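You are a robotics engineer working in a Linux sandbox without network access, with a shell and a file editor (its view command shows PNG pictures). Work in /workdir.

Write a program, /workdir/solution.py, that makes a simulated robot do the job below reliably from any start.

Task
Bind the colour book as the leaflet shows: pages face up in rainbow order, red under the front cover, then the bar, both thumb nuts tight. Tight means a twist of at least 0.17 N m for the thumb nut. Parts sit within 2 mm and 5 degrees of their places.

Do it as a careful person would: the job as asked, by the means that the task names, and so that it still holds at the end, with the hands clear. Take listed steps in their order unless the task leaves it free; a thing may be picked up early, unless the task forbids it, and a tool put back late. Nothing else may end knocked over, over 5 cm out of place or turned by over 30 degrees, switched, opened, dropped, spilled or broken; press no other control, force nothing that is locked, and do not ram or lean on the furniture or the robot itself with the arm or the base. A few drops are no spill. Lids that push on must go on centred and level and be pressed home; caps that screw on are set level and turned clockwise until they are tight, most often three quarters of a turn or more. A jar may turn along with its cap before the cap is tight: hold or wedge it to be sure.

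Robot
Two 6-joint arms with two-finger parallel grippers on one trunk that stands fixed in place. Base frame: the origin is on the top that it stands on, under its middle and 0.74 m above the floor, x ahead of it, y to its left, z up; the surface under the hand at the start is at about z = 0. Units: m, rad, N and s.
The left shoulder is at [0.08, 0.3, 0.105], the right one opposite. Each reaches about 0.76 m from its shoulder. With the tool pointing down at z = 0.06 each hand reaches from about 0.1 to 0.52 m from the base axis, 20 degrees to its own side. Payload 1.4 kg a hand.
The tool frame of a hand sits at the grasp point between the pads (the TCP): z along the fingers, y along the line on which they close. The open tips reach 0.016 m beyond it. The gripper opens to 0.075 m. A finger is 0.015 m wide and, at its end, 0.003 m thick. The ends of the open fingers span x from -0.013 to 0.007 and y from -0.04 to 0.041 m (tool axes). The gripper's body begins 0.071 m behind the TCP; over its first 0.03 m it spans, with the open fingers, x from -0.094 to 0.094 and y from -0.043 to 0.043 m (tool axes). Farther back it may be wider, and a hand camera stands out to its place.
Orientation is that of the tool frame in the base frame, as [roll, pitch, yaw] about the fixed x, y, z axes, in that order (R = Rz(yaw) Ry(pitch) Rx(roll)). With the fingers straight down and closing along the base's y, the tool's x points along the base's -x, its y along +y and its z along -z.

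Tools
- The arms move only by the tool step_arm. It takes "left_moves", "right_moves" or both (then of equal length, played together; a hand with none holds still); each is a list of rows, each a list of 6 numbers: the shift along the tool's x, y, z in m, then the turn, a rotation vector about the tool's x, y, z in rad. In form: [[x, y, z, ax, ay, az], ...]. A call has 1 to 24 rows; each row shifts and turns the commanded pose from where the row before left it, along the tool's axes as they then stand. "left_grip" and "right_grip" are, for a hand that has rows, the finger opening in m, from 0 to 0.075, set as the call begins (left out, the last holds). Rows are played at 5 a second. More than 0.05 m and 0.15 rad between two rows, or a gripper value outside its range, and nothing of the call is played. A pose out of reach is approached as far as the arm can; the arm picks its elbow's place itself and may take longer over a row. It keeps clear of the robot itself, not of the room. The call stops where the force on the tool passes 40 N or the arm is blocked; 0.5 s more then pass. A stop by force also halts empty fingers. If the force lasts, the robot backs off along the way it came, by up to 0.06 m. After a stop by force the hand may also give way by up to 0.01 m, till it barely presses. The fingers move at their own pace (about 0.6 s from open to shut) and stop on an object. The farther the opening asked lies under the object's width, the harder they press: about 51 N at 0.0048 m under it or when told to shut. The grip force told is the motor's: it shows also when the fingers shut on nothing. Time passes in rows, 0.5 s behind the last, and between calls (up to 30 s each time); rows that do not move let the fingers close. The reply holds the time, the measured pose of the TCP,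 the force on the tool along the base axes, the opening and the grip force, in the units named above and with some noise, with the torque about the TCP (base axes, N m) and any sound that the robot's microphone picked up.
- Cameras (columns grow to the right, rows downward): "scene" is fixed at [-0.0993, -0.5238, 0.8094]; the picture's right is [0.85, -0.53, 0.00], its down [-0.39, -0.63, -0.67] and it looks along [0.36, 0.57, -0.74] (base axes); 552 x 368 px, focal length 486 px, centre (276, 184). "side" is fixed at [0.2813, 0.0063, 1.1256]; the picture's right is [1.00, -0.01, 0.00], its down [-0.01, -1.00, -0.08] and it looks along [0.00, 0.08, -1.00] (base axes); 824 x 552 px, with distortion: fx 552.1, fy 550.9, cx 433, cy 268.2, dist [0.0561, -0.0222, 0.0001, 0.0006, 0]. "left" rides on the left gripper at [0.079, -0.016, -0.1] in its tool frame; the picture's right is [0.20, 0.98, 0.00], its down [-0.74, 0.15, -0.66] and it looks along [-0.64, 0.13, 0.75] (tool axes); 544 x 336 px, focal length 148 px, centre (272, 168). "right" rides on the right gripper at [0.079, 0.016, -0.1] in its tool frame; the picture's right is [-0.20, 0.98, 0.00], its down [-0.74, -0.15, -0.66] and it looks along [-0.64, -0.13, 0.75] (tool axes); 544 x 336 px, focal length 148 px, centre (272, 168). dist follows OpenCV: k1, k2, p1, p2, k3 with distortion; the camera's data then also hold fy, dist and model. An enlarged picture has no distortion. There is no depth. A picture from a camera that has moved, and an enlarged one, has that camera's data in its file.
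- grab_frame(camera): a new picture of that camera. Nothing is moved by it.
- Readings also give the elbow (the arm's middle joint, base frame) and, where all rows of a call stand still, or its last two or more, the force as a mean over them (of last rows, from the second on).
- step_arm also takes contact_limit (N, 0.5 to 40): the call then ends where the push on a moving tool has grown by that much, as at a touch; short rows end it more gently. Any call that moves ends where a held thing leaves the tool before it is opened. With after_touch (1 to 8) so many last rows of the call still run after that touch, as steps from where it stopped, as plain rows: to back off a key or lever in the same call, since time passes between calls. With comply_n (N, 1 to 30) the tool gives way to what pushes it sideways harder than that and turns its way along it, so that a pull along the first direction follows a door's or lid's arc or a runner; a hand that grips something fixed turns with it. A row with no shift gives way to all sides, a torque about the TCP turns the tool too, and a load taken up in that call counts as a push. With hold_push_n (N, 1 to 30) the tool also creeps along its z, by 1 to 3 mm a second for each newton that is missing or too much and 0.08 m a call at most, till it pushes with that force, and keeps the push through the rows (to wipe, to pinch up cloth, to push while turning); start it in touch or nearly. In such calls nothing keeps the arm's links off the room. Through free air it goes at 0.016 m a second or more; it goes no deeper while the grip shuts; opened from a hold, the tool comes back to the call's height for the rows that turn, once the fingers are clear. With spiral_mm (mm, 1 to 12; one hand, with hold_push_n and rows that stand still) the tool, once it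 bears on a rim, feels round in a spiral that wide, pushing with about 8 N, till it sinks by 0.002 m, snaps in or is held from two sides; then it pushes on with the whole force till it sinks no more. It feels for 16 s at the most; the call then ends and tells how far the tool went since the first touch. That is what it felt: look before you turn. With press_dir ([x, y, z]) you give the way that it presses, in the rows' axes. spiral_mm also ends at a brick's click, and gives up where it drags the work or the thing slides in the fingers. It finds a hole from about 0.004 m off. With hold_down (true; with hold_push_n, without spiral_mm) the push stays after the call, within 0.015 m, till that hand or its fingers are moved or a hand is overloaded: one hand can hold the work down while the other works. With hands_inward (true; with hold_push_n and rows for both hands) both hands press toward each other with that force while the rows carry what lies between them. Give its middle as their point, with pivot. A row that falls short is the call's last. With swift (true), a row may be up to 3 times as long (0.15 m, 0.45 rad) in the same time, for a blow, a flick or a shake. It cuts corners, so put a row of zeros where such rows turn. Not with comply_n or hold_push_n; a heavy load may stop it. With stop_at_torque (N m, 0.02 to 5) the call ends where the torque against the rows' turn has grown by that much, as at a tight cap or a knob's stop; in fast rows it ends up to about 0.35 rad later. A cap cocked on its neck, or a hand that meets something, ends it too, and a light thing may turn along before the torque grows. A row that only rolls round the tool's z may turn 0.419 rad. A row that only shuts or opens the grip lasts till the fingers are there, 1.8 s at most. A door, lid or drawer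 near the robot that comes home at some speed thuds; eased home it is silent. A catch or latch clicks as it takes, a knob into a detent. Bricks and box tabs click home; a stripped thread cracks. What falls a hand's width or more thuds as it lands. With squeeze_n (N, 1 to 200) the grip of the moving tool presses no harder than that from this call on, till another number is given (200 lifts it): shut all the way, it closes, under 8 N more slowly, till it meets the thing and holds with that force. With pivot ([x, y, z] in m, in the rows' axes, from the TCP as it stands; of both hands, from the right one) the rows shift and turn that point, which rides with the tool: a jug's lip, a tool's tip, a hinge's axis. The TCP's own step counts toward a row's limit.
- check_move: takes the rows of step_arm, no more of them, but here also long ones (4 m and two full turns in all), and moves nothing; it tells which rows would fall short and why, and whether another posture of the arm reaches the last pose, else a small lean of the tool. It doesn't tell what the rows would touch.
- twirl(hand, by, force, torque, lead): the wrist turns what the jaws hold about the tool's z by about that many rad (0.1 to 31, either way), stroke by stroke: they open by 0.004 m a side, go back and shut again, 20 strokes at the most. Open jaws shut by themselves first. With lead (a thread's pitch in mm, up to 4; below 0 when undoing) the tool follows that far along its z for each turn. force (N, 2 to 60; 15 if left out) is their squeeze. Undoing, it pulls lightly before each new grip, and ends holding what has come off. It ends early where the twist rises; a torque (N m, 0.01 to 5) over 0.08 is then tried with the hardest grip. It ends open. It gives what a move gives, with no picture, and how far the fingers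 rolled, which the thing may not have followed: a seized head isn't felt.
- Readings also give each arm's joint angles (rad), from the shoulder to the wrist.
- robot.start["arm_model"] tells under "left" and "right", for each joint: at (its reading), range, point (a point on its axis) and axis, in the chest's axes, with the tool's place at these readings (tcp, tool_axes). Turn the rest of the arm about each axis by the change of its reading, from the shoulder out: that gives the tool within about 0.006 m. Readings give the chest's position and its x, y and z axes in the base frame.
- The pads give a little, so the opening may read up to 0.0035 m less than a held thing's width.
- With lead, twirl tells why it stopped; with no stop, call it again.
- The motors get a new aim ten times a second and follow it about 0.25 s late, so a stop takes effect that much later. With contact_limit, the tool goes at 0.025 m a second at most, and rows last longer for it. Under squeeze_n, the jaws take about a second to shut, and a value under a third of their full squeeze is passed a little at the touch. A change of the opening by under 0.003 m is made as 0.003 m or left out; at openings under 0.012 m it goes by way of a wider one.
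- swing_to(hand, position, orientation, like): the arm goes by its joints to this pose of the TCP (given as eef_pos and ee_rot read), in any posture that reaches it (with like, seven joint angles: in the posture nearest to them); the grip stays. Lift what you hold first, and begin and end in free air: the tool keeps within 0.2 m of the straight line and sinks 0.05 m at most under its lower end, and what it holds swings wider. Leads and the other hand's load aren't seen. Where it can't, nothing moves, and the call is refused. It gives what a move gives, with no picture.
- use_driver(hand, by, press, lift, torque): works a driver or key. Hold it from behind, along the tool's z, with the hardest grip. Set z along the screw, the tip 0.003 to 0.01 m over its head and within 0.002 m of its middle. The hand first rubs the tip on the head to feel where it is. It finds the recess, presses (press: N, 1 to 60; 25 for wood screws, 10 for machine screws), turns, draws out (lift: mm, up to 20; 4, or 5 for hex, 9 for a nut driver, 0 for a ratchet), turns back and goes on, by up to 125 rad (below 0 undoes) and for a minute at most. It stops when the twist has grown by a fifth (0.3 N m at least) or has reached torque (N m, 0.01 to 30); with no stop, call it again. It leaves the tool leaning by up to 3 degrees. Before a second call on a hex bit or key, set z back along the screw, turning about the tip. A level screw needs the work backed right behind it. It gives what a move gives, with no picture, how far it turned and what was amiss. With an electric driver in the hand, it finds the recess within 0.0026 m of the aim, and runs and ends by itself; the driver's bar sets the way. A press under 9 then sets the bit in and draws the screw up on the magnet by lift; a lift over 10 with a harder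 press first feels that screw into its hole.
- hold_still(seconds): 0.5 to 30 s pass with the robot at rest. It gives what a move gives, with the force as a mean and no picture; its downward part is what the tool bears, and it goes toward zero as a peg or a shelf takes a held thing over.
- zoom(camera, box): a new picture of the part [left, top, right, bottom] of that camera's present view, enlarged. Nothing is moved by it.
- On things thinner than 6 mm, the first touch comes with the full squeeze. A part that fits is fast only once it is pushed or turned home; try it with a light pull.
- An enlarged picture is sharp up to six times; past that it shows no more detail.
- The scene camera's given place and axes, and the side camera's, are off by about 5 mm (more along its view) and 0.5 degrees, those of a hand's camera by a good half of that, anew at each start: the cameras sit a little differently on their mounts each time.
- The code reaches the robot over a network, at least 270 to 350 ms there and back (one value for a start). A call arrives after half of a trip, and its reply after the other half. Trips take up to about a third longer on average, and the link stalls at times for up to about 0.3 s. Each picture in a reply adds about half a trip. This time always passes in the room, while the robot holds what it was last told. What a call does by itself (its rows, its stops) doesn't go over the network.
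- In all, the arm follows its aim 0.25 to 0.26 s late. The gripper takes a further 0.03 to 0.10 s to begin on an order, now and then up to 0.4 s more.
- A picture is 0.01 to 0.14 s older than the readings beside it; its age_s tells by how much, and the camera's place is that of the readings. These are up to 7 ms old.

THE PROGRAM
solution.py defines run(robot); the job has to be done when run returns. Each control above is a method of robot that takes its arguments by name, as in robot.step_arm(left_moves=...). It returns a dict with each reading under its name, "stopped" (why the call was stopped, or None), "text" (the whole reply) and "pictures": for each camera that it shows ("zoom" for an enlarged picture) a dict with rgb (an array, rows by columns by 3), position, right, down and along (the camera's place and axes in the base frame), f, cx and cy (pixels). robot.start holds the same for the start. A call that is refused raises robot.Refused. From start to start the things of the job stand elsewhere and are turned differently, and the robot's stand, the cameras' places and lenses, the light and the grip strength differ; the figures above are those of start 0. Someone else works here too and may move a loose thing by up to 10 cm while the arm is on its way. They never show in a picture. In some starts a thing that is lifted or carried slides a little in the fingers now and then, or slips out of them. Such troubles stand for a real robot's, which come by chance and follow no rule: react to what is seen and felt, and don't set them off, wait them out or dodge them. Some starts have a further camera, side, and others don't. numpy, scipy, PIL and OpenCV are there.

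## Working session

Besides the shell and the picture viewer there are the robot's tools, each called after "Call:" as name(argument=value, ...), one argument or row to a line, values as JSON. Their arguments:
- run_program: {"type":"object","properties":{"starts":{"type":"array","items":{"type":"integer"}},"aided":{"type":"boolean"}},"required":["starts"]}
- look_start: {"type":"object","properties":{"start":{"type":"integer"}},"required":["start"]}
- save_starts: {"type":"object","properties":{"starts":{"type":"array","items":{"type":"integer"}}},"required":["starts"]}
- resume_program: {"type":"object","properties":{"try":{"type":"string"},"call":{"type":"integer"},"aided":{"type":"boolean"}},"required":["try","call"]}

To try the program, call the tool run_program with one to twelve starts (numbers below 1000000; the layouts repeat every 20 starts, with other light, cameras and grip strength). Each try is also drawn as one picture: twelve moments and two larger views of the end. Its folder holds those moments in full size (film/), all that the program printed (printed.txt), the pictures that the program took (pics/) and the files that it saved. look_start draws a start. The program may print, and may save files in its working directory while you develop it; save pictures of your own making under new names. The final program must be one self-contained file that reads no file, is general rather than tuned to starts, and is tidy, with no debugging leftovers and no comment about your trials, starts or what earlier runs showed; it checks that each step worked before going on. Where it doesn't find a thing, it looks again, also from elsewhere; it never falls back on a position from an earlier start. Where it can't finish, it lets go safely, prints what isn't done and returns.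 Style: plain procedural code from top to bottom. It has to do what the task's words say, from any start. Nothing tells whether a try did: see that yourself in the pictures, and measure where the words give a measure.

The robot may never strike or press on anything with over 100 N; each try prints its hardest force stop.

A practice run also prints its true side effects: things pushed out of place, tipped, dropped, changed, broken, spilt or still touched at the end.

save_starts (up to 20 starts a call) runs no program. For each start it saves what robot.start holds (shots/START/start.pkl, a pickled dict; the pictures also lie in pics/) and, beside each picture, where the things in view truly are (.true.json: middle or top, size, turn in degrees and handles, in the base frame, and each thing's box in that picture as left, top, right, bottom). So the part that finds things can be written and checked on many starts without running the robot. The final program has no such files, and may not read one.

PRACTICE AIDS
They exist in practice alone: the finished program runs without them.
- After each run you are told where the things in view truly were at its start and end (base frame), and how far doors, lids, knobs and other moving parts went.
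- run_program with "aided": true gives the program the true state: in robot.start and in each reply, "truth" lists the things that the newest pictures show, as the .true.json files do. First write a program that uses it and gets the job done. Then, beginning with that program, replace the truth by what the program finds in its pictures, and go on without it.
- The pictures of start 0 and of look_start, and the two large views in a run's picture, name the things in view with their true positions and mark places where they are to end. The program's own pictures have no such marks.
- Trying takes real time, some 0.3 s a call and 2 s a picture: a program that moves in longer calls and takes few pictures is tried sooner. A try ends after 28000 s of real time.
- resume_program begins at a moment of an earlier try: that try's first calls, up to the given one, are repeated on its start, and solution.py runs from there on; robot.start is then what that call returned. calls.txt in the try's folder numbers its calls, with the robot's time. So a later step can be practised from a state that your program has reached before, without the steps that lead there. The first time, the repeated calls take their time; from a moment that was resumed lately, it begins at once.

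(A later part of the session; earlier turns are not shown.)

```bash
cd /workdir; cat dev/nut.py; cat dev/trace.py
```

```text
# ---------------------------------------------------------------- the nuts
# A heading is the way that the hand faces while it points straight down.

def over_nut(nut, heading):
    return level(nut[:3, 3], heading) @ shift(z=FINGER[:, 2].max() - GRIP_DEPTH['nut']) @ pointing_down()


def heading_of(tool):
    return yaw_of(tool @ HALF_TURN)


def stroke_of(arm, nut):
    """The widest run of headings through which the arm can turn a nut, in clockwise order."""
    best, headings = [], []
    for heading in bearing_of(arm, nut) + np.arange(110, -111, -5) * DEG:
        tool = over_nut(nut, heading)
        if slack(arm, joints_for(arm, tool)) < 0.07:
            headings = []
        elif room_at(arm, tool) > 0.09:
            headings = headings + [heading]
        best = max(best, headings, key=len)
    return best


def clear_heading(arm, book, post):
    """The heading at which the hand's camera best sees the bar past the fingers."""
    nut, to_other = seat(book, 'nut', POST_LENGTH, post), yaw_of(book) + np.pi * post
    headings = bearing_of(arm, nut) + np.arange(110, -111, -5) * DEG
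    return min(headings, key=lambda heading: abs(np.cos(heading - to_other) + 0.3)
               - 0.1 * np.sin(heading - yaw_of(book)) + 9 * (room_at(arm, over_nut(nut, heading)) < 0.09))


def book_by_bar(arm, world, book, spread):
    """The book's pose as a close look at the bar tells it, or None."""
    fit = measure_top(arm, world, book, spread * LEVEL)
    return levelled(fit['pose']) @ inv(top_of(world)[1]) if sound(fit, 0.3, 0.7) else None


def sight_tip(arm, world, post):
    """Holds a nut over a post. Gives how far the tip stands from the middle of the bar's hole, or None."""
    heading = clear_heading(arm, world['book'], post)
    for _ in range(4):
        before = world['book']
        travel(arm, nut_over(arm, before, POST_LENGTH + 0.022, post, heading) @ shift(-0.006))
        if check_load(arm) is None:
            return None
        book = book_by_bar(arm, world, before, ROUGH)
        if book is None:
            strike(world, 'book', before)
            return None
        note_book(world, book)
        if distance(book, before) < 0.003:
            view = past_load(arm, look(arm, tips_of(book)[[post]]))
            fit = measure_posts(view, book, np.array([MM, MM, 0, 0, 0, 0]), [post])
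            return (fit['pose'] - book)[:3, 3].clip(-0.7 * MM, 0.7 * MM) * (fit['found'][post] > 0.6)
    return None


def nut_over(arm, book, height, post, heading):
    """The tool's pose at a heading that holds the nut level on a post's axis, at some height over the back cover."""
    nut = seat(book, 'nut', height, post)
    tool = nut @ inv(arm['load']['pose'])
    return turned_about(tool, nut[:3, 3], heading - heading_of(tool))


def turned_about(T, centre, angle):
    return level(centre, angle) @ shift(*-centre) @ T


def set_on(arm, world, post):
    """Lowers the nut in the hand till the post's tip is inside it."""
    offset = sight_tip(arm, world, post)
    if offset is None:
        return False
    book, depth_error = world['book'], np.zeros(3)
    move(arm, nut_over(arm, book, POST_LENGTH + CLEARANCE + 1.5 * MM, post, heading_of(tool_of(arm))), step=0.006)

    def sight(arm, book):
        return book_by_bar(arm, world, book, NEAR * 0.6)

    for attempt in range(6):
        book = check_load(arm) and align(arm, book, sight, offset + depth_error + dither(2 * attempt), [post])
        if book is None or not lower_shoulder(arm, (mouths_of(arm) - tips_of(book))[post, 2] + LEAD_IN + 0.004):
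            return False
        book = check_load(arm) and sight(arm, book)
        if book is None:
            return False
        tip = tips_of(book)[post]
        miss, ray = mouths_of(arm)[0] - tip, tip - camera_at(arm)
        if miss[2] < -0.65 * LEAD_IN:
            note_book(world, book)
            return norm(miss[:2]) < 0.003
        depth_error = ray * np.clip(miss[2], -1.5 * MM, 1.5 * MM) / ray[2]
    return False


def turn_nut(arm, tool, centre, start, end, press):
    """Turns the nut clockwise from one angle to another, pressing it down. Gives the twist felt, or None."""
    angles = np.linspace(start, end, int(end - start) + 2)[1:]
    if not move(arm, *(turned_about(tool, centre, -angle) for angle in angles), learn=False, push=press):
        return None
    arm['twists'].append(arm['twist'])
    return arm['twist'] - np.median(arm['twists'])


def release_nut(arm):
    move(arm, tool_of(arm), learn=False)
    let_go(arm)


def inspect_nut(arm, world, post):
    """Looks at the nut on a post. Gives its pose and its height over the bar, or None."""
    height = stack_height(world) + 0.003
    for spread in (NEAR * [1.5, 1.5, 2, 1, 1, 2], ROUGH * [2, 2, 1, 1, 1, 3]):
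        before = world['book']
        travel(arm, raised(over_nut(seat(before, 'nut', height, post), clear_heading(arm, before, post))),
               **opening_for(arm, 'nut'))
        book = book_by_bar(arm, world, before, spread)
        if book is not None:
            note_book(world, book)
            fit = inspect(arm, 'nut', seat(book, 'nut', height, post), np.array([MM, MM, 2 * MM, 0.01, 0.01, 0]))
            if sound(fit):
                return levelled(fit['pose']), (fit['pose'] - seat(book, 'nut', stack_height(world), post))[2, 3]
    if book is None:
        strike(world, 'book', before)
    return None


def clear_of_bar(arm, height):
    """Whether the fingers hold the nut well, and stay clear of the bar when the nut is some height over it."""
    if check_load(arm) is None:
        return False
    depth = load_of(arm)[2, 3] - lowest_finger(tool_of(arm), arm['width'])
    return 0.004 < depth < SIZE['nut'][2] + max(height, 0) - 0.3 * MM


def give_stroke(arm, thread, span):
    """Turns the nut in the hand by up to some angle, in ever shorter steps as it seats and the twist grows."""
    tool, centre, turned, rises = tool_of(arm), mouths_of(arm)[0], 0.0, 0
    while turned < span - 0.05 and rises < 9:
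        free = (thread['height'] - MM) / PITCH * 2 * np.pi
        step = np.clip(0.6 * (TIGHT + 0.015 - thread['twist']) / TWIST_PER_RAD, 0.05, 0.55)
        step = min(max(step, free), span - turned)
        twist = turn_nut(arm, tool, centre, turned, turned + step, PRESS + PRESS_PER_TWIST * max(thread['twist'], 0))
        if twist is None:
            return
        turned += step
        thread['height'] -= step / (2 * np.pi) * PITCH
        if min(twist, thread['twist']) > FELT_TWIST:
            twist, rises = (twist + thread['twist'] + step * TWIST_PER_RAD) / 2, rises + 1
        thread['twist'] = twist
        if rises and twist >= TIGHT:
            thread['tight'] = clear_of_bar(arm, 0)
            return


def screw_down(arm, world, post):
    """Runs the nut on a post down stroke by stroke, till it is tight. Tells whether it is seen seated then."""
    thread = world['threads'][post]
    for _ in range(60):
        seen = inspect_nut(arm, world, post)
        if seen is None:
            return False
        nut, height = seen
        if thread['tight'] and height < 1.5 * MM:
            return True
        thread.update(tight=False, height=np.clip(thread['height'], height - 1.5 * MM, height + 0.5 * MM))
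        thread['hardest'] = max(thread['hardest'], thread['twist'])
        headings = stroke_of(arm, nut)
        if len(headings) < 4 or abs(wrap(yaw_of(world['book']) - thread['book yaw'])) > 25 * DEG:
            return False
        tool = over_nut(nut, headings[0])
        travel(arm, shift(z=0.002) @ tool, learn=False)
        if take(arm, 'nut', nut, tool) and clear_of_bar(arm, thread['height'] - 1.5 * MM):
            give_stroke(arm, thread, headings[0] - headings[-1])
        release_nut(arm)
    return False


def add_nut(arms, world, post):
    """Sets a nut on a post, with the arm that can turn it farthest there, and tightens it."""
    name = NUTS[len(world['nuts on']) - (post in world['nuts on'])]
    for _ in range(8):
        busy = [arm for arm in arms if holding(arm)]
        if 'book' not in world and not find(busy or arms, world, 'book'):
            return False
        goal = seat(world['book'], 'nut', POST_LENGTH, post)
        arm = max(busy or arms, key=lambda arm: len(stroke_of(arm, goal)))
        if post not in world['nuts on']:
            if not busy and not fetch(arms, world, name, arm, goal):
                return False
            if not set_on(arm, world, post):
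                back_off(arm, world, name)
                continue
            strike(world, name, goal)
            world['nuts on'].append(post)
            world['threads'][post] = {'height': POST_LENGTH - LEAD_IN - stack_height(world), 'twist': 0.0,
                                      'hardest': 0.0, 'tight': False, 'book yaw': yaw_of(world['book'])}
            ends = stroke_of(arm, goal)[-1:]
            span = wrap(heading_of(tool_of(arm)) - bearing_of(arm, goal)) + bearing_of(arm, goal) - ends[0]
            give_stroke(arm, world['threads'][post], span)
            release_nut(arm)
        make_way(arms, arm)
        if screw_down(arm, world, post):
            return True
    return False


# ---------------------------------------------------------------- the job

def bind(arms, world):
    steps = [(add_layer, name, name + ' on the posts') for name in LAYERS if name not in world['stack']]
    steps += [(add_nut, post, side + ' nut tight') for post, side in enumerate(('left', 'right'))
              if not world['threads'].get(post, {}).get('tight')]
    while steps and steps[0][0](arms, world, steps[0][1]):
        steps.pop(0)
    for arm in arms:
        if holding(arm):
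            set_back(arm, free_spots(world, arm['load']['kind'])[0])
        park(arm)
    print('Not done: ' + ', '.join(step[2] for step in steps) if steps else 'The book is bound.')


def run(robot):
    arms = [make_arm(robot, 'left'), make_arm(robot, 'right')]
    world = {'stack': [], 'nuts on': [], 'threads': {}, 'last seen': {}, 'colours': dict(HUE_AND_SATURATION),
             'book height': SIZE['back cover'][2]}
    for arm in arms[::-1]:
        survey(arm, world)
    name_marks(arms, world)
    bind(arms, world)


# ---- development tracing
import pickle, time
np.set_printoptions(precision=1, suppress=True, linewidth=220)
_T = dict(depth=0, clock=0, call=0, f=open('trace.txt', 'w'), pic=0)
def _say(*a): print('%4d %5.0f' % (_T['call'], _T['clock']), ' ' * _T['depth'], *a, file=_T['f'], flush=True)
def _p(T): return '(%.1f %.1f %.1f y%.1f t%.1f)' % (*T[:3, 3] * 1e3, yaw_of(T) / DEG, tilt_of(T) / DEG)
def _s(x):
    if isinstance(x, dict):
        if 'hand' in x: return x['hand'][0].upper()
        if 'sides' in x: return 'fit[%s %s s%s h%.2f hs%s c(%.0f %.2f %.2f)]' % (x['kind'], _p(x['pose']), [round(v, 2) for v in x['sides']], x['holes'], '%.2f' % (support(x, 4, 5) or 0), *x['colour'])
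        if 'found' in x: return 'posts[%s %s n%s]' % (_p(x['pose']), [round(v, 2) for v in x['found']], [int((x['clear'] & (x['numbers'] % 2 == i)).sum()) for i in (0, 1)])
        if 'rgb' in x: return 'v%s' % x.get('id')
        return ''
    if isinstance(x, np.ndarray): return _p(x) if x.shape == (4, 4) else str(x * 1e3) if x.size <= 6 and x.ndim == 1 else ''
    if isinstance(x, (list, tuple)): return '[' + ' '.join(_s(v) for v in x[:9]) + ']'
    if callable(x): return ''
    if isinstance(x, float): return '%.4f' % x
    return str(x)
def _wrap(name, enter=False, after=None, args=True):
    f = globals()[name]
    def g(*a, **k):
        text = ' '.join(_s(v) for v in a) if args else ''
        if enter: _say('>', name, text); _T['depth'] += 1
        try: r = f(*a, **k)
        finally: _T['depth'] -= enter
        _say('<' if enter else ' ', name, '' if enter else text, '=', _s(r), after(r, *a) if after else '')
        return r
    globals()[name] = g
class _Robot:
    def __init__(s, robot): s.r = robot; s.start = robot.start; s.Refused = robot.Refused
    def __getattr__(s, n):
        def call(**k):
            r = getattr(s.r, n)(**k); _T['call'] += 1; _T['clock'] = r.get('clock', _T['clock']); _T['last'] = r
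            if r.get('stopped'): _say('STOP', n, r['stopped'])
            odd = [l[:150] for l in r['text'].split('\n') if l.strip() and not l.startswith(('left_', 'right_', 'chest', 'clock', 'left joints allow', 'right joints allow', 'stopped'))]
            if odd and n not in ('zoom', 'grab_frame'): _say('TEXT', odd[:3])
            if n == 'twirl': _say('TWIRL', k, [l for l in r['text'].split('\n') if not l.startswith(('left_', 'right_', 'chest', 'clock'))])
            return r
        return call
_look = look
def look(arm, *a, **k):
    v = _look(arm, *a, **k); v['id'] = _T['call']
    ok, jpg = cv2.imencode('.jpg', v['rgb'].astype(np.uint8), [cv2.IMWRITE_JPEG_QUALITY, 97, cv2.IMWRITE_JPEG_SAMPLING_FACTOR, cv2.IMWRITE_JPEG_SAMPLING_FACTOR_444])
    with open('views.pkl', 'ab') as f:
        pickle.dump(dict(id=v['id'], jpg=jpg, camera=v['camera'], tool=v['tool'], f=v['f'], centre=v['centre'], width=arm['width'], load=arm['load'], q=v['q'], way=v['way'], hand=arm['hand']), f)
    return v
def _truth(*names): return [(t['name'][-5:], t['centre'], t.get('yaw'), t.get('tilt')) for t in _T['last'].get('truth', []) if any(n in t['name'] for n in names)]
def _force(arm): return np.array(_T['last'].get(arm['hand'] + '_ft_force', [0, 0, 0]))
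def _z(r, arm, *a): return ('z %s' % (mouths_of(arm)[:, 2] * 1e3) if arm['load'] else 'tool %s' % _p(tool_of(arm))) + ' F%s' % _force(arm)
for _n in ('survey', 'scan', 'find', 'pick', 'relay', 'fetch', 'add_layer', 'sight_posts', 'slide_on', 'pass_rim', 'inspect_book', 'set_back', 'add_nut', 'screw_down', 'set_on', 'lies_on_stack', 'back_off'):
    if _n in globals(): _wrap(_n, True)
_wrap('measure'); _wrap('measure_posts'); _wrap('set_aim')
_wrap('calibrate_mount', after=lambda r, arm: gap(arm['mount'], arm['given mount'])[:3] * 1e3)
_wrap('calibrate', after=lambda r, arm, *a: (len(arm['sightings']), (arm['errors'] * 1e3).round().astype(int).tolist()))
_wrap('name_marks', args=False, after=lambda r, arms, w: ' '.join(k + _p(v) for k, v in w.items() if isinstance(v, np.ndarray)))
_wrap('check_load', after=lambda r, arm, *a: arm['load'] and _p(inv(pointing_down()) @ arm['load']['pose']) + ' w%.1f ' % (arm['width'] * 1e3) + _z(r, arm))
for _n in ('lower_shoulder',): _wrap(_n, after=_z)
def _m(r, arm, *a): return '' if r is None else 'M %s' % ((mouths_of(arm) - tips_of(r)[:len(mouths_of(arm))]).ravel() * 1e3)
for _n in ('tip_through_hole', 'tips_in_holes'): _wrap(_n, after=_m, args=False)
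_wrap('turn_nut', args=False, after=lambda r, arm, tool, c, a, b, p: 'to %.2f press %.0f raw %.2f F%s %s %s' % (b, p, arm['twist'], _force(arm), _p(tool_of(arm)), _truth('bar') or ''))
_wrap('give_stroke', args=False, after=lambda r, arm, t, span: 'span %.2f h %.2f twist %.3f tight %s' % (span, t['height'] * 1e3, t['twist'], t['tight']))
_wrap('inspect_nut', args=False); _wrap('sight_tip', args=False); _wrap('clear_of_bar', args=False)
_wrap('book_by_bar', args=False, after=lambda r, arm, *a: '' if r is None or not arm['load'] else 'M %s' % (min(mouths_of(arm) - tips_of(r), key=norm) * 1e3))
_wrap('move', after=lambda r, arm, *a: (gap(tool_of(arm), a[-1]) * 1e3, _force(arm)))
_wrap('travel', after=lambda r, arm, *a: gap(tool_of(arm), a[-1]) * 1e3)
def _keep(name):
    f = globals()[name]
    def g(arms, world, *a):
        _save(arms, world, (name,) + a)
        return f(arms, world, *a)
    globals()[name] = g
def _save(arms, world, at):
    pictures = {h: {k: (np.zeros((336, 544, 0)) if k == 'rgb' else v) for k, v in arms[0]['robot'].start['pictures'][h].items()} for h in ('left', 'right')}
    with open('states.pkl', 'ab') as f:
        pickle.dump(dict(call=_T['call'], clock=_T['clock'], arms=[{k: v for k, v in arm.items() if k not in ('robot', 'sightings')} for arm in arms], world=world, pictures=pictures, at=at), f)
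    _say('STATE', at)
for _n in ('add_layer', 'add_nut'):
    if _n in globals(): _keep(_n)
_run = run
def run(robot):
    try:
        robot = _Robot(robot)
        if robot.start['clock'] < 1: return _run(robot)
        import base64, zlib
        states = pickle.loads(zlib.decompress(base64.b64decode(_STATES)))
        state = min(states, key=lambda s: abs(s['clock'] - robot.start['clock']))
        _T['call'], _T['clock'], _T['last'] = state['call'], robot.start['clock'], robot.start
        _say('RESUME', state['at'], state['clock'], list(robot.start))
        first, robot.start = robot.start, dict(robot.start, pictures=state['pictures'])
        for arm in state['arms']:
            arm['robot'] = robot; arm.setdefault('twists', [])
            if state['at'] == 'end': take_reading(arm, first); lose_aim(arm)
        state['world'].setdefault('threads', {}); state['world'].setdefault('book height', 0.005)
        globals().get('experiment', globals().get('bind'))(state['arms'], state['world'])
    except Exception:
        import traceback; _say(traceback.format_exc()); print(traceback.format_exc()[-600:])
```

```bash
cd /workdir; cat dev/arm.py
```

```text
# ---------------------------------------------------------------- the arms
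# An arm's errors are its joints' offsets, their play, a shift and turn of its base, and one of its camera.
# 'way' tells for each joint which way it last moved, since both play and friction depend on that.

def make_arm(robot, hand):
    start = robot.start
    model, chest = start['arm_model'][hand], np.array(start['chest position'])
    axes = np.array(model['axis'])[JOINTS]
    U, _, V = np.linalg.svd(np.array(model['tool_axes']).T)
    arm = dict(robot=robot, hand=hand, side=1 if hand == 'left' else -1, zero=np.array(model['at'])[JOINTS],
               axes=axes / norm(axes, axis=1)[:, None], points=np.array(model['point'])[JOINTS] + chest,
               limits=np.array(model['range'])[JOINTS].T, tip=pose(U @ V, model['tcp'] + chest),
               errors=ERROR_MEAN.copy(), way=np.zeros(6), lag=FRICTION.copy(), sightings=[], marks=[], load=None,
               twists=[])
    take_reading(arm, start)
    lose_aim(arm)
    arm['given mount'] = arm['mount'] = inv(arm['read']) @ camera_of(start['pictures'][hand])
    return arm


def forward(arm, q):
    """The tool's pose at these joint angles, and its Jacobian."""
    T, axes, points = np.eye(4), [], []
    for axis, point, angle in zip(arm['axes'], arm['points'], q - arm['zero']):
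        axes.append(T[:3, :3] @ axis)
        points.append(apply(T, point))
        R = turn(axis * angle)
        T = T @ pose(R, point - R @ point)
    T = T @ arm['tip']
    return T, np.c_[np.cross(axes, T[:3, 3] - points), axes].T


def inverse(arm, T, q):
    """The joint angles near q for a pose, or None."""
    for _ in range(25):
        here, J = forward(arm, q)
        miss = gap(T, here)
        if np.abs(miss).max() < 1e-6:
            return q
        step = np.linalg.solve(J.T @ J + 1e-6 * np.eye(6), J.T @ miss)
        q = q + step * min(1, 0.4 / np.abs(step).max())
    return None


def tool_of(arm, q=None, way=0):
    """Where the tool truly is, now or at other joint readings."""
    q, way = (arm['q'], arm['way']) if q is None else (q, way)
    offset, play, base, _ = arm['errors'].reshape(4, 6)
    return moved(np.eye(4), base) @ forward(arm, q + offset + play * way)[0]


def slack(arm, q):
    return -1.0 if q is None else min((q - arm['limits'][0]).min(), (arm['limits'][1] - q).min())


def joints_for(arm, T, near=None):
    """The joint readings, play aside, that truly bring the tool to a pose; None if it is out of reach."""
    if near is None:
        near, bearing = arm['zero'].copy(), bearing_of(arm, T)
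        near[[0, 5]] = np.array([bearing, wrap(yaw_of(T @ HALF_TURN) - bearing)]) * np.sign(arm['axes'][[0, 5], 2])
    offset, _, base, _ = arm['errors'].reshape(4, 6)
    q = inverse(arm, inv(moved(np.eye(4), base)) @ T, near + offset)
    return None if q is None or slack(arm, q - offset) < 0.03 else q - offset


def bearing_of(arm, T):
    x, y, _ = T[:3, 3] - arm['points'][0]
    return np.arctan2(y, x)


def room_at(arm, *poses):
    """How far the joints stay from their stops at some poses and at travel height over them."""
    return min(slack(arm, joints_for(arm, P)) for T in poses for P in (T, raised(T)))


def raised(T):
    return shift(z=max(0, TRAVEL_HEIGHT - T[2, 3])) @ T


def pointing_down(lean=0.0):
    """The tool's axes over a level part, its fingers leaning along the part's length."""
    return pose(np.diag([-1.0, 1.0, -1.0]) @ turn([0, -lean, 0]))


def take_reading(arm, reply):
    hand = arm['hand']
    arm['read'] = pose(Rotation.from_euler('xyz', reply[hand + '_ee_rot']).as_matrix(), reply[hand + '_eef_pos'])
    rough = np.array(reply[hand + '_joint angles'])[JOINTS]
    fine = inverse(arm, arm['read'], rough)
    arm['q'], arm['width'] = rough if fine is None else fine, reply[hand + '_width']
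    arm['twist'] = reply[hand + '_ft_torque'][2]


def lose_aim(arm):
    """After a stop the robot's own aim is known only roughly, until it is set anew."""
    arm['aim'], arm['aims'], arm['aim known'] = arm['read'], arm['q'], False


def set_aim(arm):
    rotation = Rotation.from_matrix(arm['read'][:3, :3]).as_euler('xyz')
    arm['aim'], arm['aims'] = arm['read'], arm['q']
    try:
        take_reading(arm, arm['robot'].swing_to(hand=arm['hand'], position=arm['aim'][:3, 3].tolist(),
                                                orientation=rotation.tolist()))
        arm['aim known'] = True
    except arm['robot'].Refused:
        pass


def command(arm, aims, rest=1, **options):
    """Leads the arm's aim through these joint angles. Tells whether it got through without a stop.

    The robot ignores very small changes of its aim. So the last aim is left and taken up again, within the elbow's
    friction, where that moves nothing.
    """
    rows = []
    if aims and rest:
        aims = aims + [aims[-1] - np.eye(6)[2] * np.copysign(0.01, arm['way'][2]), aims[-1]]
    for q in aims:
        start, d = arm['aim'], gap(forward(arm, q)[0], arm['aim'])
        n = int(max(norm(d[:3]) / 0.048, norm(d[3:]) / 0.145)) + 1
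        for i in range(1, n + 1):
            row = gap(inv(arm['aim']) @ moved(start, d * i / n), np.eye(4)).round(4)
            arm['aim'], arm['aims'] = arm['aim'] @ moved(np.eye(4), row), q
            rows.append(row.tolist())
    rows += [[0.0] * 6] * rest
    for i in range(0, len(rows), 24):
        reply = arm['robot'].step_arm(**{arm['hand'] + '_moves': rows[i:i + 24]}, **options)
        take_reading(arm, reply)
        if reply['stopped']:
            lose_aim(arm)
            return False
    return True


def lead(arm, way):
    """How far friction holds each joint behind its aim when it moves one way or the other."""
    return arm['lag'].mean(0) + way * (arm['lag'][1] - arm['lag'][0]) / 2


def follow(arm, path, learn=True, push=0.0, **options):
    """Goes along joint angles, aiming ahead of each by as much as friction and play hold that joint back.

    With a push, it aims farther by as much as the joints give when the tool presses down with that force.
    """
    play, way, run, aims = arm['errors'][6:12], arm['way'], np.zeros(6), []
    anchor = arm['q'] + play * way
    for q in path:
        moving = np.abs(q - anchor) > 0.002
        now = np.where(moving, np.sign(q - anchor), way)
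        run = run * (now == way) + moving * np.abs(q - anchor)
        way, anchor = now, np.where(moving, q, anchor)
        aims.append(q - play * way + lead(arm, way * (run > 0)) - push * forward(arm, q)[1][2] / STIFFNESS)
    arm['way'] = way
    through = command(arm, aims, **options)
    if learn and through and arm['aim known']:
        joints = np.flatnonzero(run > 0.015)
        sides = (way > 0).astype(int)[joints]
        arm['lag'][sides, joints] += 0.3 * (aims[-1] - arm['q'] - lead(arm, way))[joints].clip(-0.008, 0.008)
    return through


def straight(arm, q, T, step):
    """The joint angles on a straight line from q to a true pose, as far as the arm reaches."""
    path, here = [q], tool_of(arm, q)
    d = gap(T, here)
    n = max(2, int(max(norm(d[:3]) / step, norm(d[3:]) / 0.13)) + 1)
    for i in range(1, n + 1):
        q = joints_for(arm, moved(here, d * i / n), path[-1])
        path.append(path[-1] if q is None else q)
    return path[1:]


def move(arm, *poses, step=0.02, **options):
    path = [arm['q'] + arm['errors'][6:12] * arm['way']]
    for T in poses:
        path += straight(arm, path[-1], T, step)
    return follow(arm, path[1:], **options)


def rise(arm):
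    here = tool_of(arm)
    through = here[2, 3] > TRAVEL_HEIGHT - 0.012 or move(arm, raised(here), learn=False)
    if through and not arm['aim known']:
        set_aim(arm)
    return through


def travel(arm, T, *further, **options):
    """Takes the tool over everything on the table to a pose, and then on along straight lines."""
    goal = joints_for(arm, raised(T))
    if goal is None or not rise(arm):
        return False
    start, heights = arm['q'], (tool_of(arm)[2, 3], raised(T)[2, 3])
    n = max(2, int(max(np.abs(goal - start).max() / 0.11, abs(goal - start)[[0, 5]].sum() / 0.18)) + 1)
    path = []
    for share in np.arange(1, n + 1) / n:
        q = start + share * (goal - start)
        on_way = tool_of(arm, q)
        on_way[2, 3] = np.interp(share, (0, 1), heights)
        even = joints_for(arm, on_way, q)
        path.append(q if even is None else even)
    for pose_after in ((T,) if T[2, 3] < TRAVEL_HEIGHT else ()) + further:
        path += straight(arm, path[-1], pose_after, 0.015)
    return follow(arm, path, **options)


def edge_of_friction(arm, way):
    """An aim at which the joints are just short of moving some way, and those with no way are at rest."""
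    return arm['q'] + lead(arm, way) - way * FRICTION_MARGIN


def lower_shoulder(arm, depth):
    """Lowers the tool by the shoulder alone, so that the other joints stay stuck where they are."""
    shoulder = np.eye(6)[1]
    change = shoulder * depth / -forward(arm, arm['q'])[1][2, 1]
    start, arm['way'] = arm['q'] + lead(arm, shoulder), np.where(shoulder, 1.0, arm['way'])
    return command(arm, [start + change * share for share in (0, 0.35, 0.7, 1)])


def grip(arm, width, rest=3, **options):
    return command(arm, [], rest, **{arm['hand'] + '_grip': float(width)}, **options)


def viewpoint(arm, reach, bearing, heading):
    bearing, heading = arm['side'] * bearing * DEG, arm['side'] * heading * DEG
    x, y = arm['points'][0, :2] + reach * np.array([np.cos(bearing), np.sin(bearing)])
    return level([x, y, 0.12], heading) @ pointing_down(0.1)


def park(arm):
    home = viewpoint(arm, 0.26, 25, 25)
    return norm(gap(tool_of(arm), home)[:3]) < 0.03 or travel(arm, home, rest=0)


def make_way(arms, arm):
    for other in arms:
        if other is not arm:
            park(other)


# ---------------------------------------------------------------- the hands' cameras

def mount_of(arm):
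    return moved(np.eye(4), arm['errors'][18:]) @ arm['mount']


def camera_at(arm):
    return (tool_of(arm) @ mount_of(arm))[:3, 3]


def look(arm, points=None, border=10):
    """A picture from the hand: the whole view, or enlarged round some points."""
    robot, hand = arm['robot'], arm['hand']
    if points is None:
        picture = robot.grab_frame(camera=hand)['pictures'][hand]
    else:
        whole = robot.start['pictures'][hand]
        size = np.array(whole['rgb'].shape[1::-1])
        lens = dict(camera=tool_of(arm) @ mount_of(arm), f=whole['f'], centre=[whole['cx'], whole['cy']])
        uv = project(lens, points).clip(0, size)
        share = np.clip(((np.ptp(uv, axis=0) + 2 * border) / size).max(), 1 / 6, 1)
        corner = np.clip((uv.min(0) + uv.max(0) - share * size) / 2, 0, size * (1 - share))
        box = np.r_[corner, corner + share * size].round().astype(int).tolist()
        picture = robot.zoom(camera=hand, box=box)['pictures']['zoom']
    q = inverse(arm, camera_of(picture) @ inv(arm['given mount']), arm['q'])
    arm['q'] = arm['q'] if q is None else q
    tool = tool_of(arm)
    return dict(make_view(picture, tool @ mount_of(arm), tool, arm['width']), q=arm['q'], way=arm['way'])


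def past_load(arm, view):
    """A view less what the part in the hand hides."""
    load = arm['load']
    return view if load is None else without(view, [solid_of(load['kind'], view['tool'] @ load['pose'])], 2)


def finger_edges(width, eye):
    edges = []
    for corners in finger_outline(width):
        inner_seen = (eye[1] - corners[3, 1]) * corners[3, 1] < 0
        for i, (n, a, b) in enumerate(FINGER_EDGES[:5 if inner_seen else 3]):
            d = corners[i + 1] - corners[i]
            edges += [np.r_[corners[i] + t * d, d / norm(d), 0] for t in np.linspace(a, b, n)]
    return np.array(edges)


def calibrate_mount(arm):
    """Finds from the fingers' outline where the camera sits on the hand."""
    view = look(arm, apply(tool_of(arm), [[0, -0.075, -0.02], [0, 0.075, -0.02], [0, 0, 0.02], [-0.03, 0, -0.02]]), 6)
    view['clear'][2:-2, 2:-2] = 1
    tool, spread = view['tool'], [3 * MM] * 3 + [0] * 3
    edges = finger_edges(arm['width'], eye_in(view, tool))
    fit = refine(view, edges, search(view, edges, tool, spread), tool, spread)
    if support(fit, 0) < 0.75:
        return False
    arm['mount'] = inv(fit['pose']) @ tool @ arm['mount']
    return True


def carried(a, b):
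    """Turns a shift and turn at point a into the same motion at point b."""
    A = np.eye(6)
    A[:3, 3:] = np.cross(np.eye(3), b - a).T
    return A


def calibrate(arm, rounds=5):
    """Finds the arm's errors that make all sightings of level, resting parts agree."""
    n = 24 + 3 * len(arm['marks'])
    for _ in range(rounds):
        stiffness = np.r_[ERROR_SPREAD ** -2, np.ones(n - 24)]
        H, b = np.diag(stiffness), -stiffness * np.r_[arm['errors'] - ERROR_MEAN, np.zeros(n - 24)]
        offset, play, base, _ = arm['errors'].reshape(4, 6)
        for sighting in arm['sightings']:
            q, way, k = sighting['q'], sighting['way'], sighting['mark']
            tool, J, mark = tool_of(arm, q, way), forward(arm, q + offset)[1], arm['marks'][k]['pose']
            A = np.zeros((6, n))
            A[:, :24] = np.c_[J, J * way, carried(np.zeros(3), tool[:3, 3]), np.kron(np.eye(2), tool[:3, :3])]
            tie = 1 / ((4 * MM) ** 2 * len(arm['sightings']))
            H += tie * A[:3].T @ A[:3]
            b -= tie * A[:3].T @ (tool - forward(arm, q)[0])[:3, 3]
            A = carried(tool[:3, 3], mark[:3, 3]) @ A
            A[[0, 1, 5], 24 + 3 * k + np.arange(3)] = -1
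            miss = gap(tool @ mount_of(arm) @ sighting['seen'], mark)
            W = sighting['weight'] / (1 + miss @ sighting['weight'] @ miss / 20)
            H += A.T @ W @ A
            b -= A.T @ W @ miss
        step = np.linalg.solve(H, b)
        arm['errors'] = arm['errors'] + step[:24]
        for mark, (x, y, yaw) in zip(arm['marks'], step[24:].reshape(-1, 3)):
            mark['pose'] = moved(mark['pose'], np.array([x, y, 0, 0, 0, yaw]))


def note_sighting(arm, fit):
    """Keeps a sighting of a part that lies where it was laid out, as a mark for the calibration."""
    kind, T, view = fit['kind'], fit['pose'], fit['view']
    same = [k for k, mark in enumerate(arm['marks']) if mark['kind'] == kind and distance(mark['pose'], T) < 0.022]
    if not same:
        height = LAID_OUT_ON[kind] + SIZE[kind][2]
        arm['marks'].append(dict(kind=kind, pose=level([*T[:2, 3], height], yaw_of(T)), colours=[]))
    k = same[0] if same else len(arm['marks']) - 1
    arm['marks'][k]['colours'].append(fit['colour'])
    if abs(wrap(yaw_of(T) - yaw_of(arm['marks'][k]['pose']))) > np.pi / 2:
        T = T @ HALF_TURN
    floor = np.diag([0.3 * MM, 0.3 * MM, 0.4 * MM, 0.004, 0.004, 1e3 if kind == 'nut' else 0.001]) ** 2
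    arm['sightings'].append(dict(q=view['q'], way=view['way'], mark=k, seen=inv(view['camera']) @ T,
                                 weight=inv(inv(fit['information'] + np.eye(6)) + floor)))
```

```bash
cd /workdir; cat dev/hand.py
```

```text
# ---------------------------------------------------------------- taking and putting down

def lowest_finger(T, width):
    return apply(T, np.vstack(finger_outline(width)))[:, 2].min()


def choose_grasp(arm, kind, part, goal, most_lean):
    """A pose of the tool on a part, in its frame, that the arm reaches both where it is and at its goal; or None."""
    for lean in np.arange(0, most_lean + 1, 5) * DEG:
        tool = pointing_down(lean)
        tool = shift(z=-GRIP_DEPTH[kind] - lowest_finger(tool, 0)) @ tool
        grasps = [way_round @ tool for way_round in (symmetries(kind) if kind == 'nut' else symmetries('bar'))]
        for room, i in sorted((-room_at(arm, part @ grasp), i) for i, grasp in enumerate(grasps)):
            if -room > 0.1 and any(room_at(arm, goal @ end @ grasps[i]) > 0.1 for end in symmetries(kind)):
                return grasps[i]
    return None


def turn_to_suit(arm, goal):
    """Takes a symmetric load to be turned so that the arm has the most room at a goal."""
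    load = arm['load']
    load['pose'] = max((load['pose'] @ end for end in symmetries(load['kind'])),
                       key=lambda held: room_at(arm, goal @ inv(held)))


def holding(arm):
    """Whether the load is still between the fingers."""
    if arm['load'] is not None and abs(arm['width'] - SIZE[arm['load']['kind']][1] + MM) > 0.004:
        arm['load'] = None
    return arm['load'] is not None


def load_of(arm):
    return tool_of(arm) @ arm['load']['pose']


def check_load(arm, more=np.zeros((0, 3))):
    """Measures how the load sits in the hand. Gives the view, or None if the load is gone or can't be made out."""
    if not holding(arm):
        return None
    load = arm['load']
    view = look(arm, np.vstack([solid_of(load['kind'], load_of(arm)), more]))
    for spread in (NEAR, NEAR * [4, 1, 2, 2, 6, 2]):
        fit = measure(view, load['kind'], view['tool'] @ load['pose'], spread, turnable=False)
        if sound(fit):
            load['pose'] = inv(view['tool']) @ fit['pose']
            return view
    return None


def opening_for(arm, kind):
    return {arm['hand'] + '_grip': min(OPEN, SIZE[kind][1] + 0.025)}


def take(arm, kind, part, tool):
    """With the hand just over a pose, comes down to it and shuts the fingers. Tells whether they hold the part."""
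    short = tool_of(arm)[2, 3] - tool[2, 3]
    if short > 1.2 * MM:
        lower_shoulder(arm, min(short, (4 if kind == 'nut' else 2) * MM))
    grip(arm, 0, 5, squeeze_n=SQUEEZE[kind])
    arm['load'] = dict(kind=kind, pose=inv(tool) @ part)
    return holding(arm)


def pick(arm, world, name, grasp):
    """Looks at a part once more, takes it and lifts it. A part that isn't there is struck from the world."""
    kind = kind_of(name)
    for _ in range(3):
        part = world[name]
        if not travel(arm, shift(z=HOVER) @ part @ grasp, **opening_for(arm, kind)):
            return False
        fit = inspect(arm, kind, part, ROUGH)
        if not (sound(fit) and is_part(fit, world, name)):
            strike(world, name, part)
            return False
        world[name] = resting(fit['pose'])
        if norm(gap(world[name], part) * [1, 1, 1, 0.1, 0.1, 0.1]) < 0.012:
            break
    else:
        return False
    move(arm, world[name] @ grasp, step=0.012, learn=False)
    if take(arm, kind, world[name], world[name] @ grasp):
        rise(arm)
    if check_load(arm) is None:
        set_back(arm, world[name])
        return False
    return True


def let_go(arm):
    """Opens the fingers and draws them up."""
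    width = OPEN if arm['load'] is None else min(OPEN, SIZE[arm['load']['kind']][1] + 0.016)
    arm['load'] = None
    grip(arm, width)
    rise(arm)


def set_back(arm, place):
    """Puts the load down, if there is one, so that neither it nor the fingers go lower than its underside there."""
    if holding(arm):
        turn_to_suit(arm, place)
        tool = place @ inv(arm['load']['pose'])
        floor = place[2, 3] - SIZE[arm['load']['kind']][2]
        travel(arm, shift(z=max(0, floor - lowest_finger(tool, arm['width'])) + 0.5 * MM) @ tool, learn=False)
    let_go(arm)


def clearance(points, T, low, high):
    """How far some points stay outside a rectangle."""
    xy = apply(inv(T), points)[:, :2]
    return np.maximum(np.subtract(low, xy), xy - high).max(1).min()


def free_spots(world, name):
    """Places for a part on the bare table between the arms, the better ones first."""
    kind = kind_of(name)
    length, width, height = SIZE[kind]
    ground = np.array([[x, y, 0] for x in np.linspace(-length / 2, length / 2, 7) for y in (-width / 2, width / 2)]
                      + [[0, -0.042, 0], [0, 0.042, 0]])
    hand = np.array([[x, y, 0] for x in (-0.125, -0.06, 0, 0.095) for y in (-0.045, 0, 0.045)])
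    taken = [(T, (-0.165, -0.042), (0.085, 0.042)) for T in world['boards']]
    for other in LAYERS + NUTS + ['book']:
        if other in world and other != name:
            half = np.array(SIZE['back cover' if other == 'book' else kind_of(other)][:2]) / 2
            taken.append((world[other], -half, half))
    spots = []
    for x in np.arange(0.15, 0.3, 0.015):
        for y in np.arange(-0.06, 0.14, 0.015):
            for yaw in [0.0] if kind == 'nut' else np.arange(-90, 91, 15) * DEG:
                spot = level([x, y, height], yaw)
                room = min([clearance(apply(spot, ground), *zone) for zone in taken]
                           + [norm(apply(spot, hand)[:, :2], axis=1).min() - 0.05])
                if room > 0.005:
                    spots.append((min(room, 0.025) - 0.01 * abs(yaw) - 0.01 * abs(y - 0.04), spot))
    return [spot for _, spot in sorted(spots, key=lambda entry: -entry[0])]


def relay(arms, world, name, arm, goal):
    """Moves a part to a free spot from which an arm can take it to its goal."""
    kind = kind_of(name)
    spots = free_spots(world, name)[:150]
    for helper in sorted(arms, key=lambda other: distance(tool_of(other, other['zero']), world[name])):
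        if choose_grasp(helper, kind, world[name], world[name], 25) is None:
            continue
        for spot in spots:
            grasp = choose_grasp(helper, kind, world[name], spot, 25)
            if grasp is not None and choose_grasp(arm, kind, spot, goal, 10 * (kind != 'nut')) is not None:
                make_way(arms, helper)
                if pick(helper, world, name, grasp):
                    set_back(helper, spot)
                    world[name] = spot
                return True
    return False


def fetch(arms, world, name, arm, goal):
    """Gets a part into an arm's hand, with a grasp that reaches its goal."""
    kind = kind_of(name)
    for _ in range(8):
        if name not in world and not find(arms, world, name):
            return False
        grasp = choose_grasp(arm, kind, world[name], goal, 10 * (kind != 'nut'))
        if grasp is None:
            if not relay(arms, world, name, arm, goal):
                return False
            continue
        make_way(arms, arm)
        if pick(arm, world, name, grasp):
            return True
    return False


def back_off(arm, world, name):
    """Draws the hand up after a step that failed. A part that it has lost is struck from the world."""
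    if holding(arm):
        rise(arm)
    if not holding(arm):
        strike(world, name, tool_of(arm))
        let_go(arm)


# ---------------------------------------------------------------- threading parts on the posts

def mouths_of(arm):
    """Where the load's holes open on its underside."""
    kind = arm['load']['kind']
    return apply(load_of(arm), holes(kind) - [0, 0, SIZE[kind][2]])


def tool_over(arm, book, height, post=0):
    """The tool's pose that holds the load on the posts' axes, its underside at some height over the back cover."""
    return seat(book, arm['load']['kind'], height, post) @ inv(arm['load']['pose'])


def book_under(arm, book):
    """The pose of the book as the load on its posts tells it."""
    return level([*mouths_of(arm).mean(0)[:2], book[2, 3]], yaw_of(load_of(arm))) @ shift(y=-HOLE_Y)


def sight_posts(arm, world):
    """Holds the load beside the posts and measures both. A book that isn't there is struck from the world."""
    load = arm['load']
    for _ in range(4):
        held, book = load['pose'].copy(), world['book']
        beside = shift(*-ASIDE[load['kind']] * book[:3, 1]) @ tool_over(arm, book, POST_LENGTH + 0.004)
        travel(arm, shift(*-0.015 * book[:3, 1]) @ shift(z=0.008) @ beside, beside)
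        view = check_load(arm, tips_of(book))
        if view is None:
            return False
        if norm(gap(load['pose'], held) * [1, 1, 1, 0.05, 0.05, 0.05]) > 0.002:
            continue
        fit = measure_posts(past_load(arm, view), book, np.array([2.5 * MM, 2.5 * MM, 0.8 * MM, 0.003, 0.003, 0.005]))
        if max(fit['found']) < 0.5:
            strike(world, 'book', book)
            return False
        note_book(world, fit['pose'])
        if distance(world['book'], book) < 0.003:
            return True
    return False


def tip_through_hole(arm, book):
    """The book's pose, corrected by where the nearer post's tip shows through its hole."""
    near = norm(tips_of(book) - camera_at(arm), axis=1).argmin()
    view = through_hole(look(arm, mouths_of(arm)[[near]]), arm['load']['kind'], load_of(arm), near)
    fit = measure_posts(view, book, np.array([1.5 * MM, 1.5 * MM, 0, 0, 0, 0]), [near])
    return fit['pose'] if fit['found'][near] > 0.7 else book


def tips_in_holes(arm, book):
    """The book's pose by the tips that stand in the load's holes; None unless both do."""
    kind, tips = arm['load']['kind'], tips_of(book)
    showing = (tips - mouths_of(arm))[:, 2].min() - SIZE[kind][2]
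    view = check_load(arm)
    if view is None:
        return None
    spread = np.array([0.8 * MM, 0.8 * MM, 0.2 * MM, 0.002, 0.002, 0.01])
    fit = measure_posts(view, book_under(arm, book), spread, length=showing)
    found = upright(fit['pose'])
    return level([*found[:2, 3], book[2, 3]], yaw_of(found)) if min(fit['found']) > 0.35 else None


def dither(attempt):
    """Shifts on a widening spiral, so that no try repeats the one before."""
    return 0.3 * MM * np.sqrt(attempt) * np.array([np.cos(2.4 * attempt), np.sin(2.4 * attempt), 0])


def align(arm, book, sight, offset, posts=(0, 1)):
    """Creeps till the load's holes would meet points at an offset from the posts' tips if the shoulder lowered them.

    Gives the book's pose as last seen, or None.
    """
    wrist, aim, way = slice(3, 4 + len(posts)), arm['q'], np.full(6, np.nan)
    for attempt in range(14):
        book = sight(arm, book)
        if book is None:
            return None
        tool, J, mouths = tool_of(arm), forward(arm, arm['q'])[1], mouths_of(arm)
        rates = np.array([(carried(tool[:3, 3], mouth) @ J)[:3] for mouth in mouths])
        slant = rates[:, :2, 1] / rates[:, 2:, 1]
        to_go = tips_of(book)[list(posts)] + offset - mouths
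        miss, spare = to_go[:, :2] - slant * to_go[:, 2:], -to_go[:, 2].max() - CLEARANCE
        if norm(miss, axis=1).max() < (0.3 + 0.025 * attempt) * MM and -1.7 * MM < spare < 2 * MM:
            break
        effect = (rates[:, :2] - slant[..., None] * rates[:, 2:]).reshape(-1, 6)[:, wrist]
        change = np.zeros(6)
        change[wrist] = np.linalg.lstsq(effect, miss.ravel(), rcond=None)[0]
        shifts = np.abs(change[wrist]) * np.abs(effect).max(0)
        change[wrist] *= (shifts >= min(0.2 * MM, shifts.max())) * (spare > 0.4 * MM - CLEARANCE)
        change[1] = spare / -J[2, 1] * (not -MM < spare < 1.3 * MM)
        aim = np.where(np.sign(change) == way, aim, edge_of_friction(arm, np.sign(change)))
        way = np.sign(change)
        aim = aim + way * np.maximum(np.abs(change), LEAST_CREEP)
        arm['way'] = np.where(way == 0, arm['way'], way)
        if not command(arm, [aim]):
            return None
    return book


def pass_rim(arm, world, book, sight, depth, tries):
    """Gets the load's holes past a rim, some depth under the posts' tips. Gives the book's pose, or None."""
    for attempt in range(tries):
        book = align(arm, book, sight, dither(attempt) - [0, 0, depth])
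        if book is None:
            return None
        rim = tips_of(book)[0, 2] - depth
        if not lower_shoulder(arm, mouths_of(arm)[:, 2].max() - rim + 0.0045) or check_load(arm) is None:
            return None
        over = mouths_of(arm)[:, 2].max() - rim
        if over < -0.002:
            return book
        world['book height'] = np.clip(book[2, 3] + 0.7 * over, *SIZE['back cover'][2] + np.array([-2.5, 2.5]) * MM)
        book = shift(z=world['book height'] - book[2, 3]) @ book
    return None


def slide_on(arm, world):
    """Lowers the load over the tips, the steps under the threads and the shanks, till it is just over the stack."""
    move(arm, tool_over(arm, world['book'], POST_LENGTH + CLEARANCE + 0.5 * MM), step=0.006)
    book = pass_rim(arm, world, world['book'], tip_through_hole, 0, 2)
    if book is None:
        return False
    book = book_under(arm, book)
    move(arm, tool_over(arm, book, POST_LENGTH - THREAD_LENGTH + CLEARANCE), step=0.004, learn=False)
    book = pass_rim(arm, world, book, tips_in_holes, THREAD_LENGTH, 6)
    if book is None:
        return False
    book, floor = book_under(arm, book), stack_height(world)
    overhang = book[2, 3] + floor - lowest_finger(tool_over(arm, book, floor), arm['width'])
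    end = floor + max(0, overhang + 0.3 * MM)
    move(arm, tool_over(arm, book, end), step=0.005, learn=False)
    return check_load(arm) is not None and mouths_of(arm)[:, 2].max() < book[2, 3] + end + 0.004


def lies_on_stack(arm, world, name, book):
    """Looks whether a part has become the book's top layer, and if so enters it."""
    stacked = dict(world, stack=world['stack'] + [name])
    for back in (0, 0.03):
        if back:
            travel(arm, raised(tool_of(arm)) @ shift(-back, 0, -back))
        fits = inspect_book(arm, stacked, book, NEAR if back == 0 else ROUGH * LEVEL)
        if fits:
            world['stack'].append(name)
            world.pop(name, None)
            note_book(world, fits[1]['pose'])
            return True
    return False


def add_layer(arms, world, name):
    """Threads a part on the posts and checks that it lies flat on the stack."""
    arm, kind = arms[0], kind_of(name)
    for _ in range(12):
        if 'book' not in world and not find([arm] if holding(arm) else arms, world, 'book'):
            return False
        goal = seat(world['book'], kind, stack_height(world))
        if not holding(arm) and not fetch(arms, world, name, arm, goal):
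            return False
        turn_to_suit(arm, goal)
        if sight_posts(arm, world) and slide_on(arm, world):
            note_book(world, book_under(arm, world['book']))
            let_go(arm)
            strike(world, name, goal)
            if lies_on_stack(arm, world, name, world['book']):
                return True
        else:
            back_off(arm, world, name)
    return False
```

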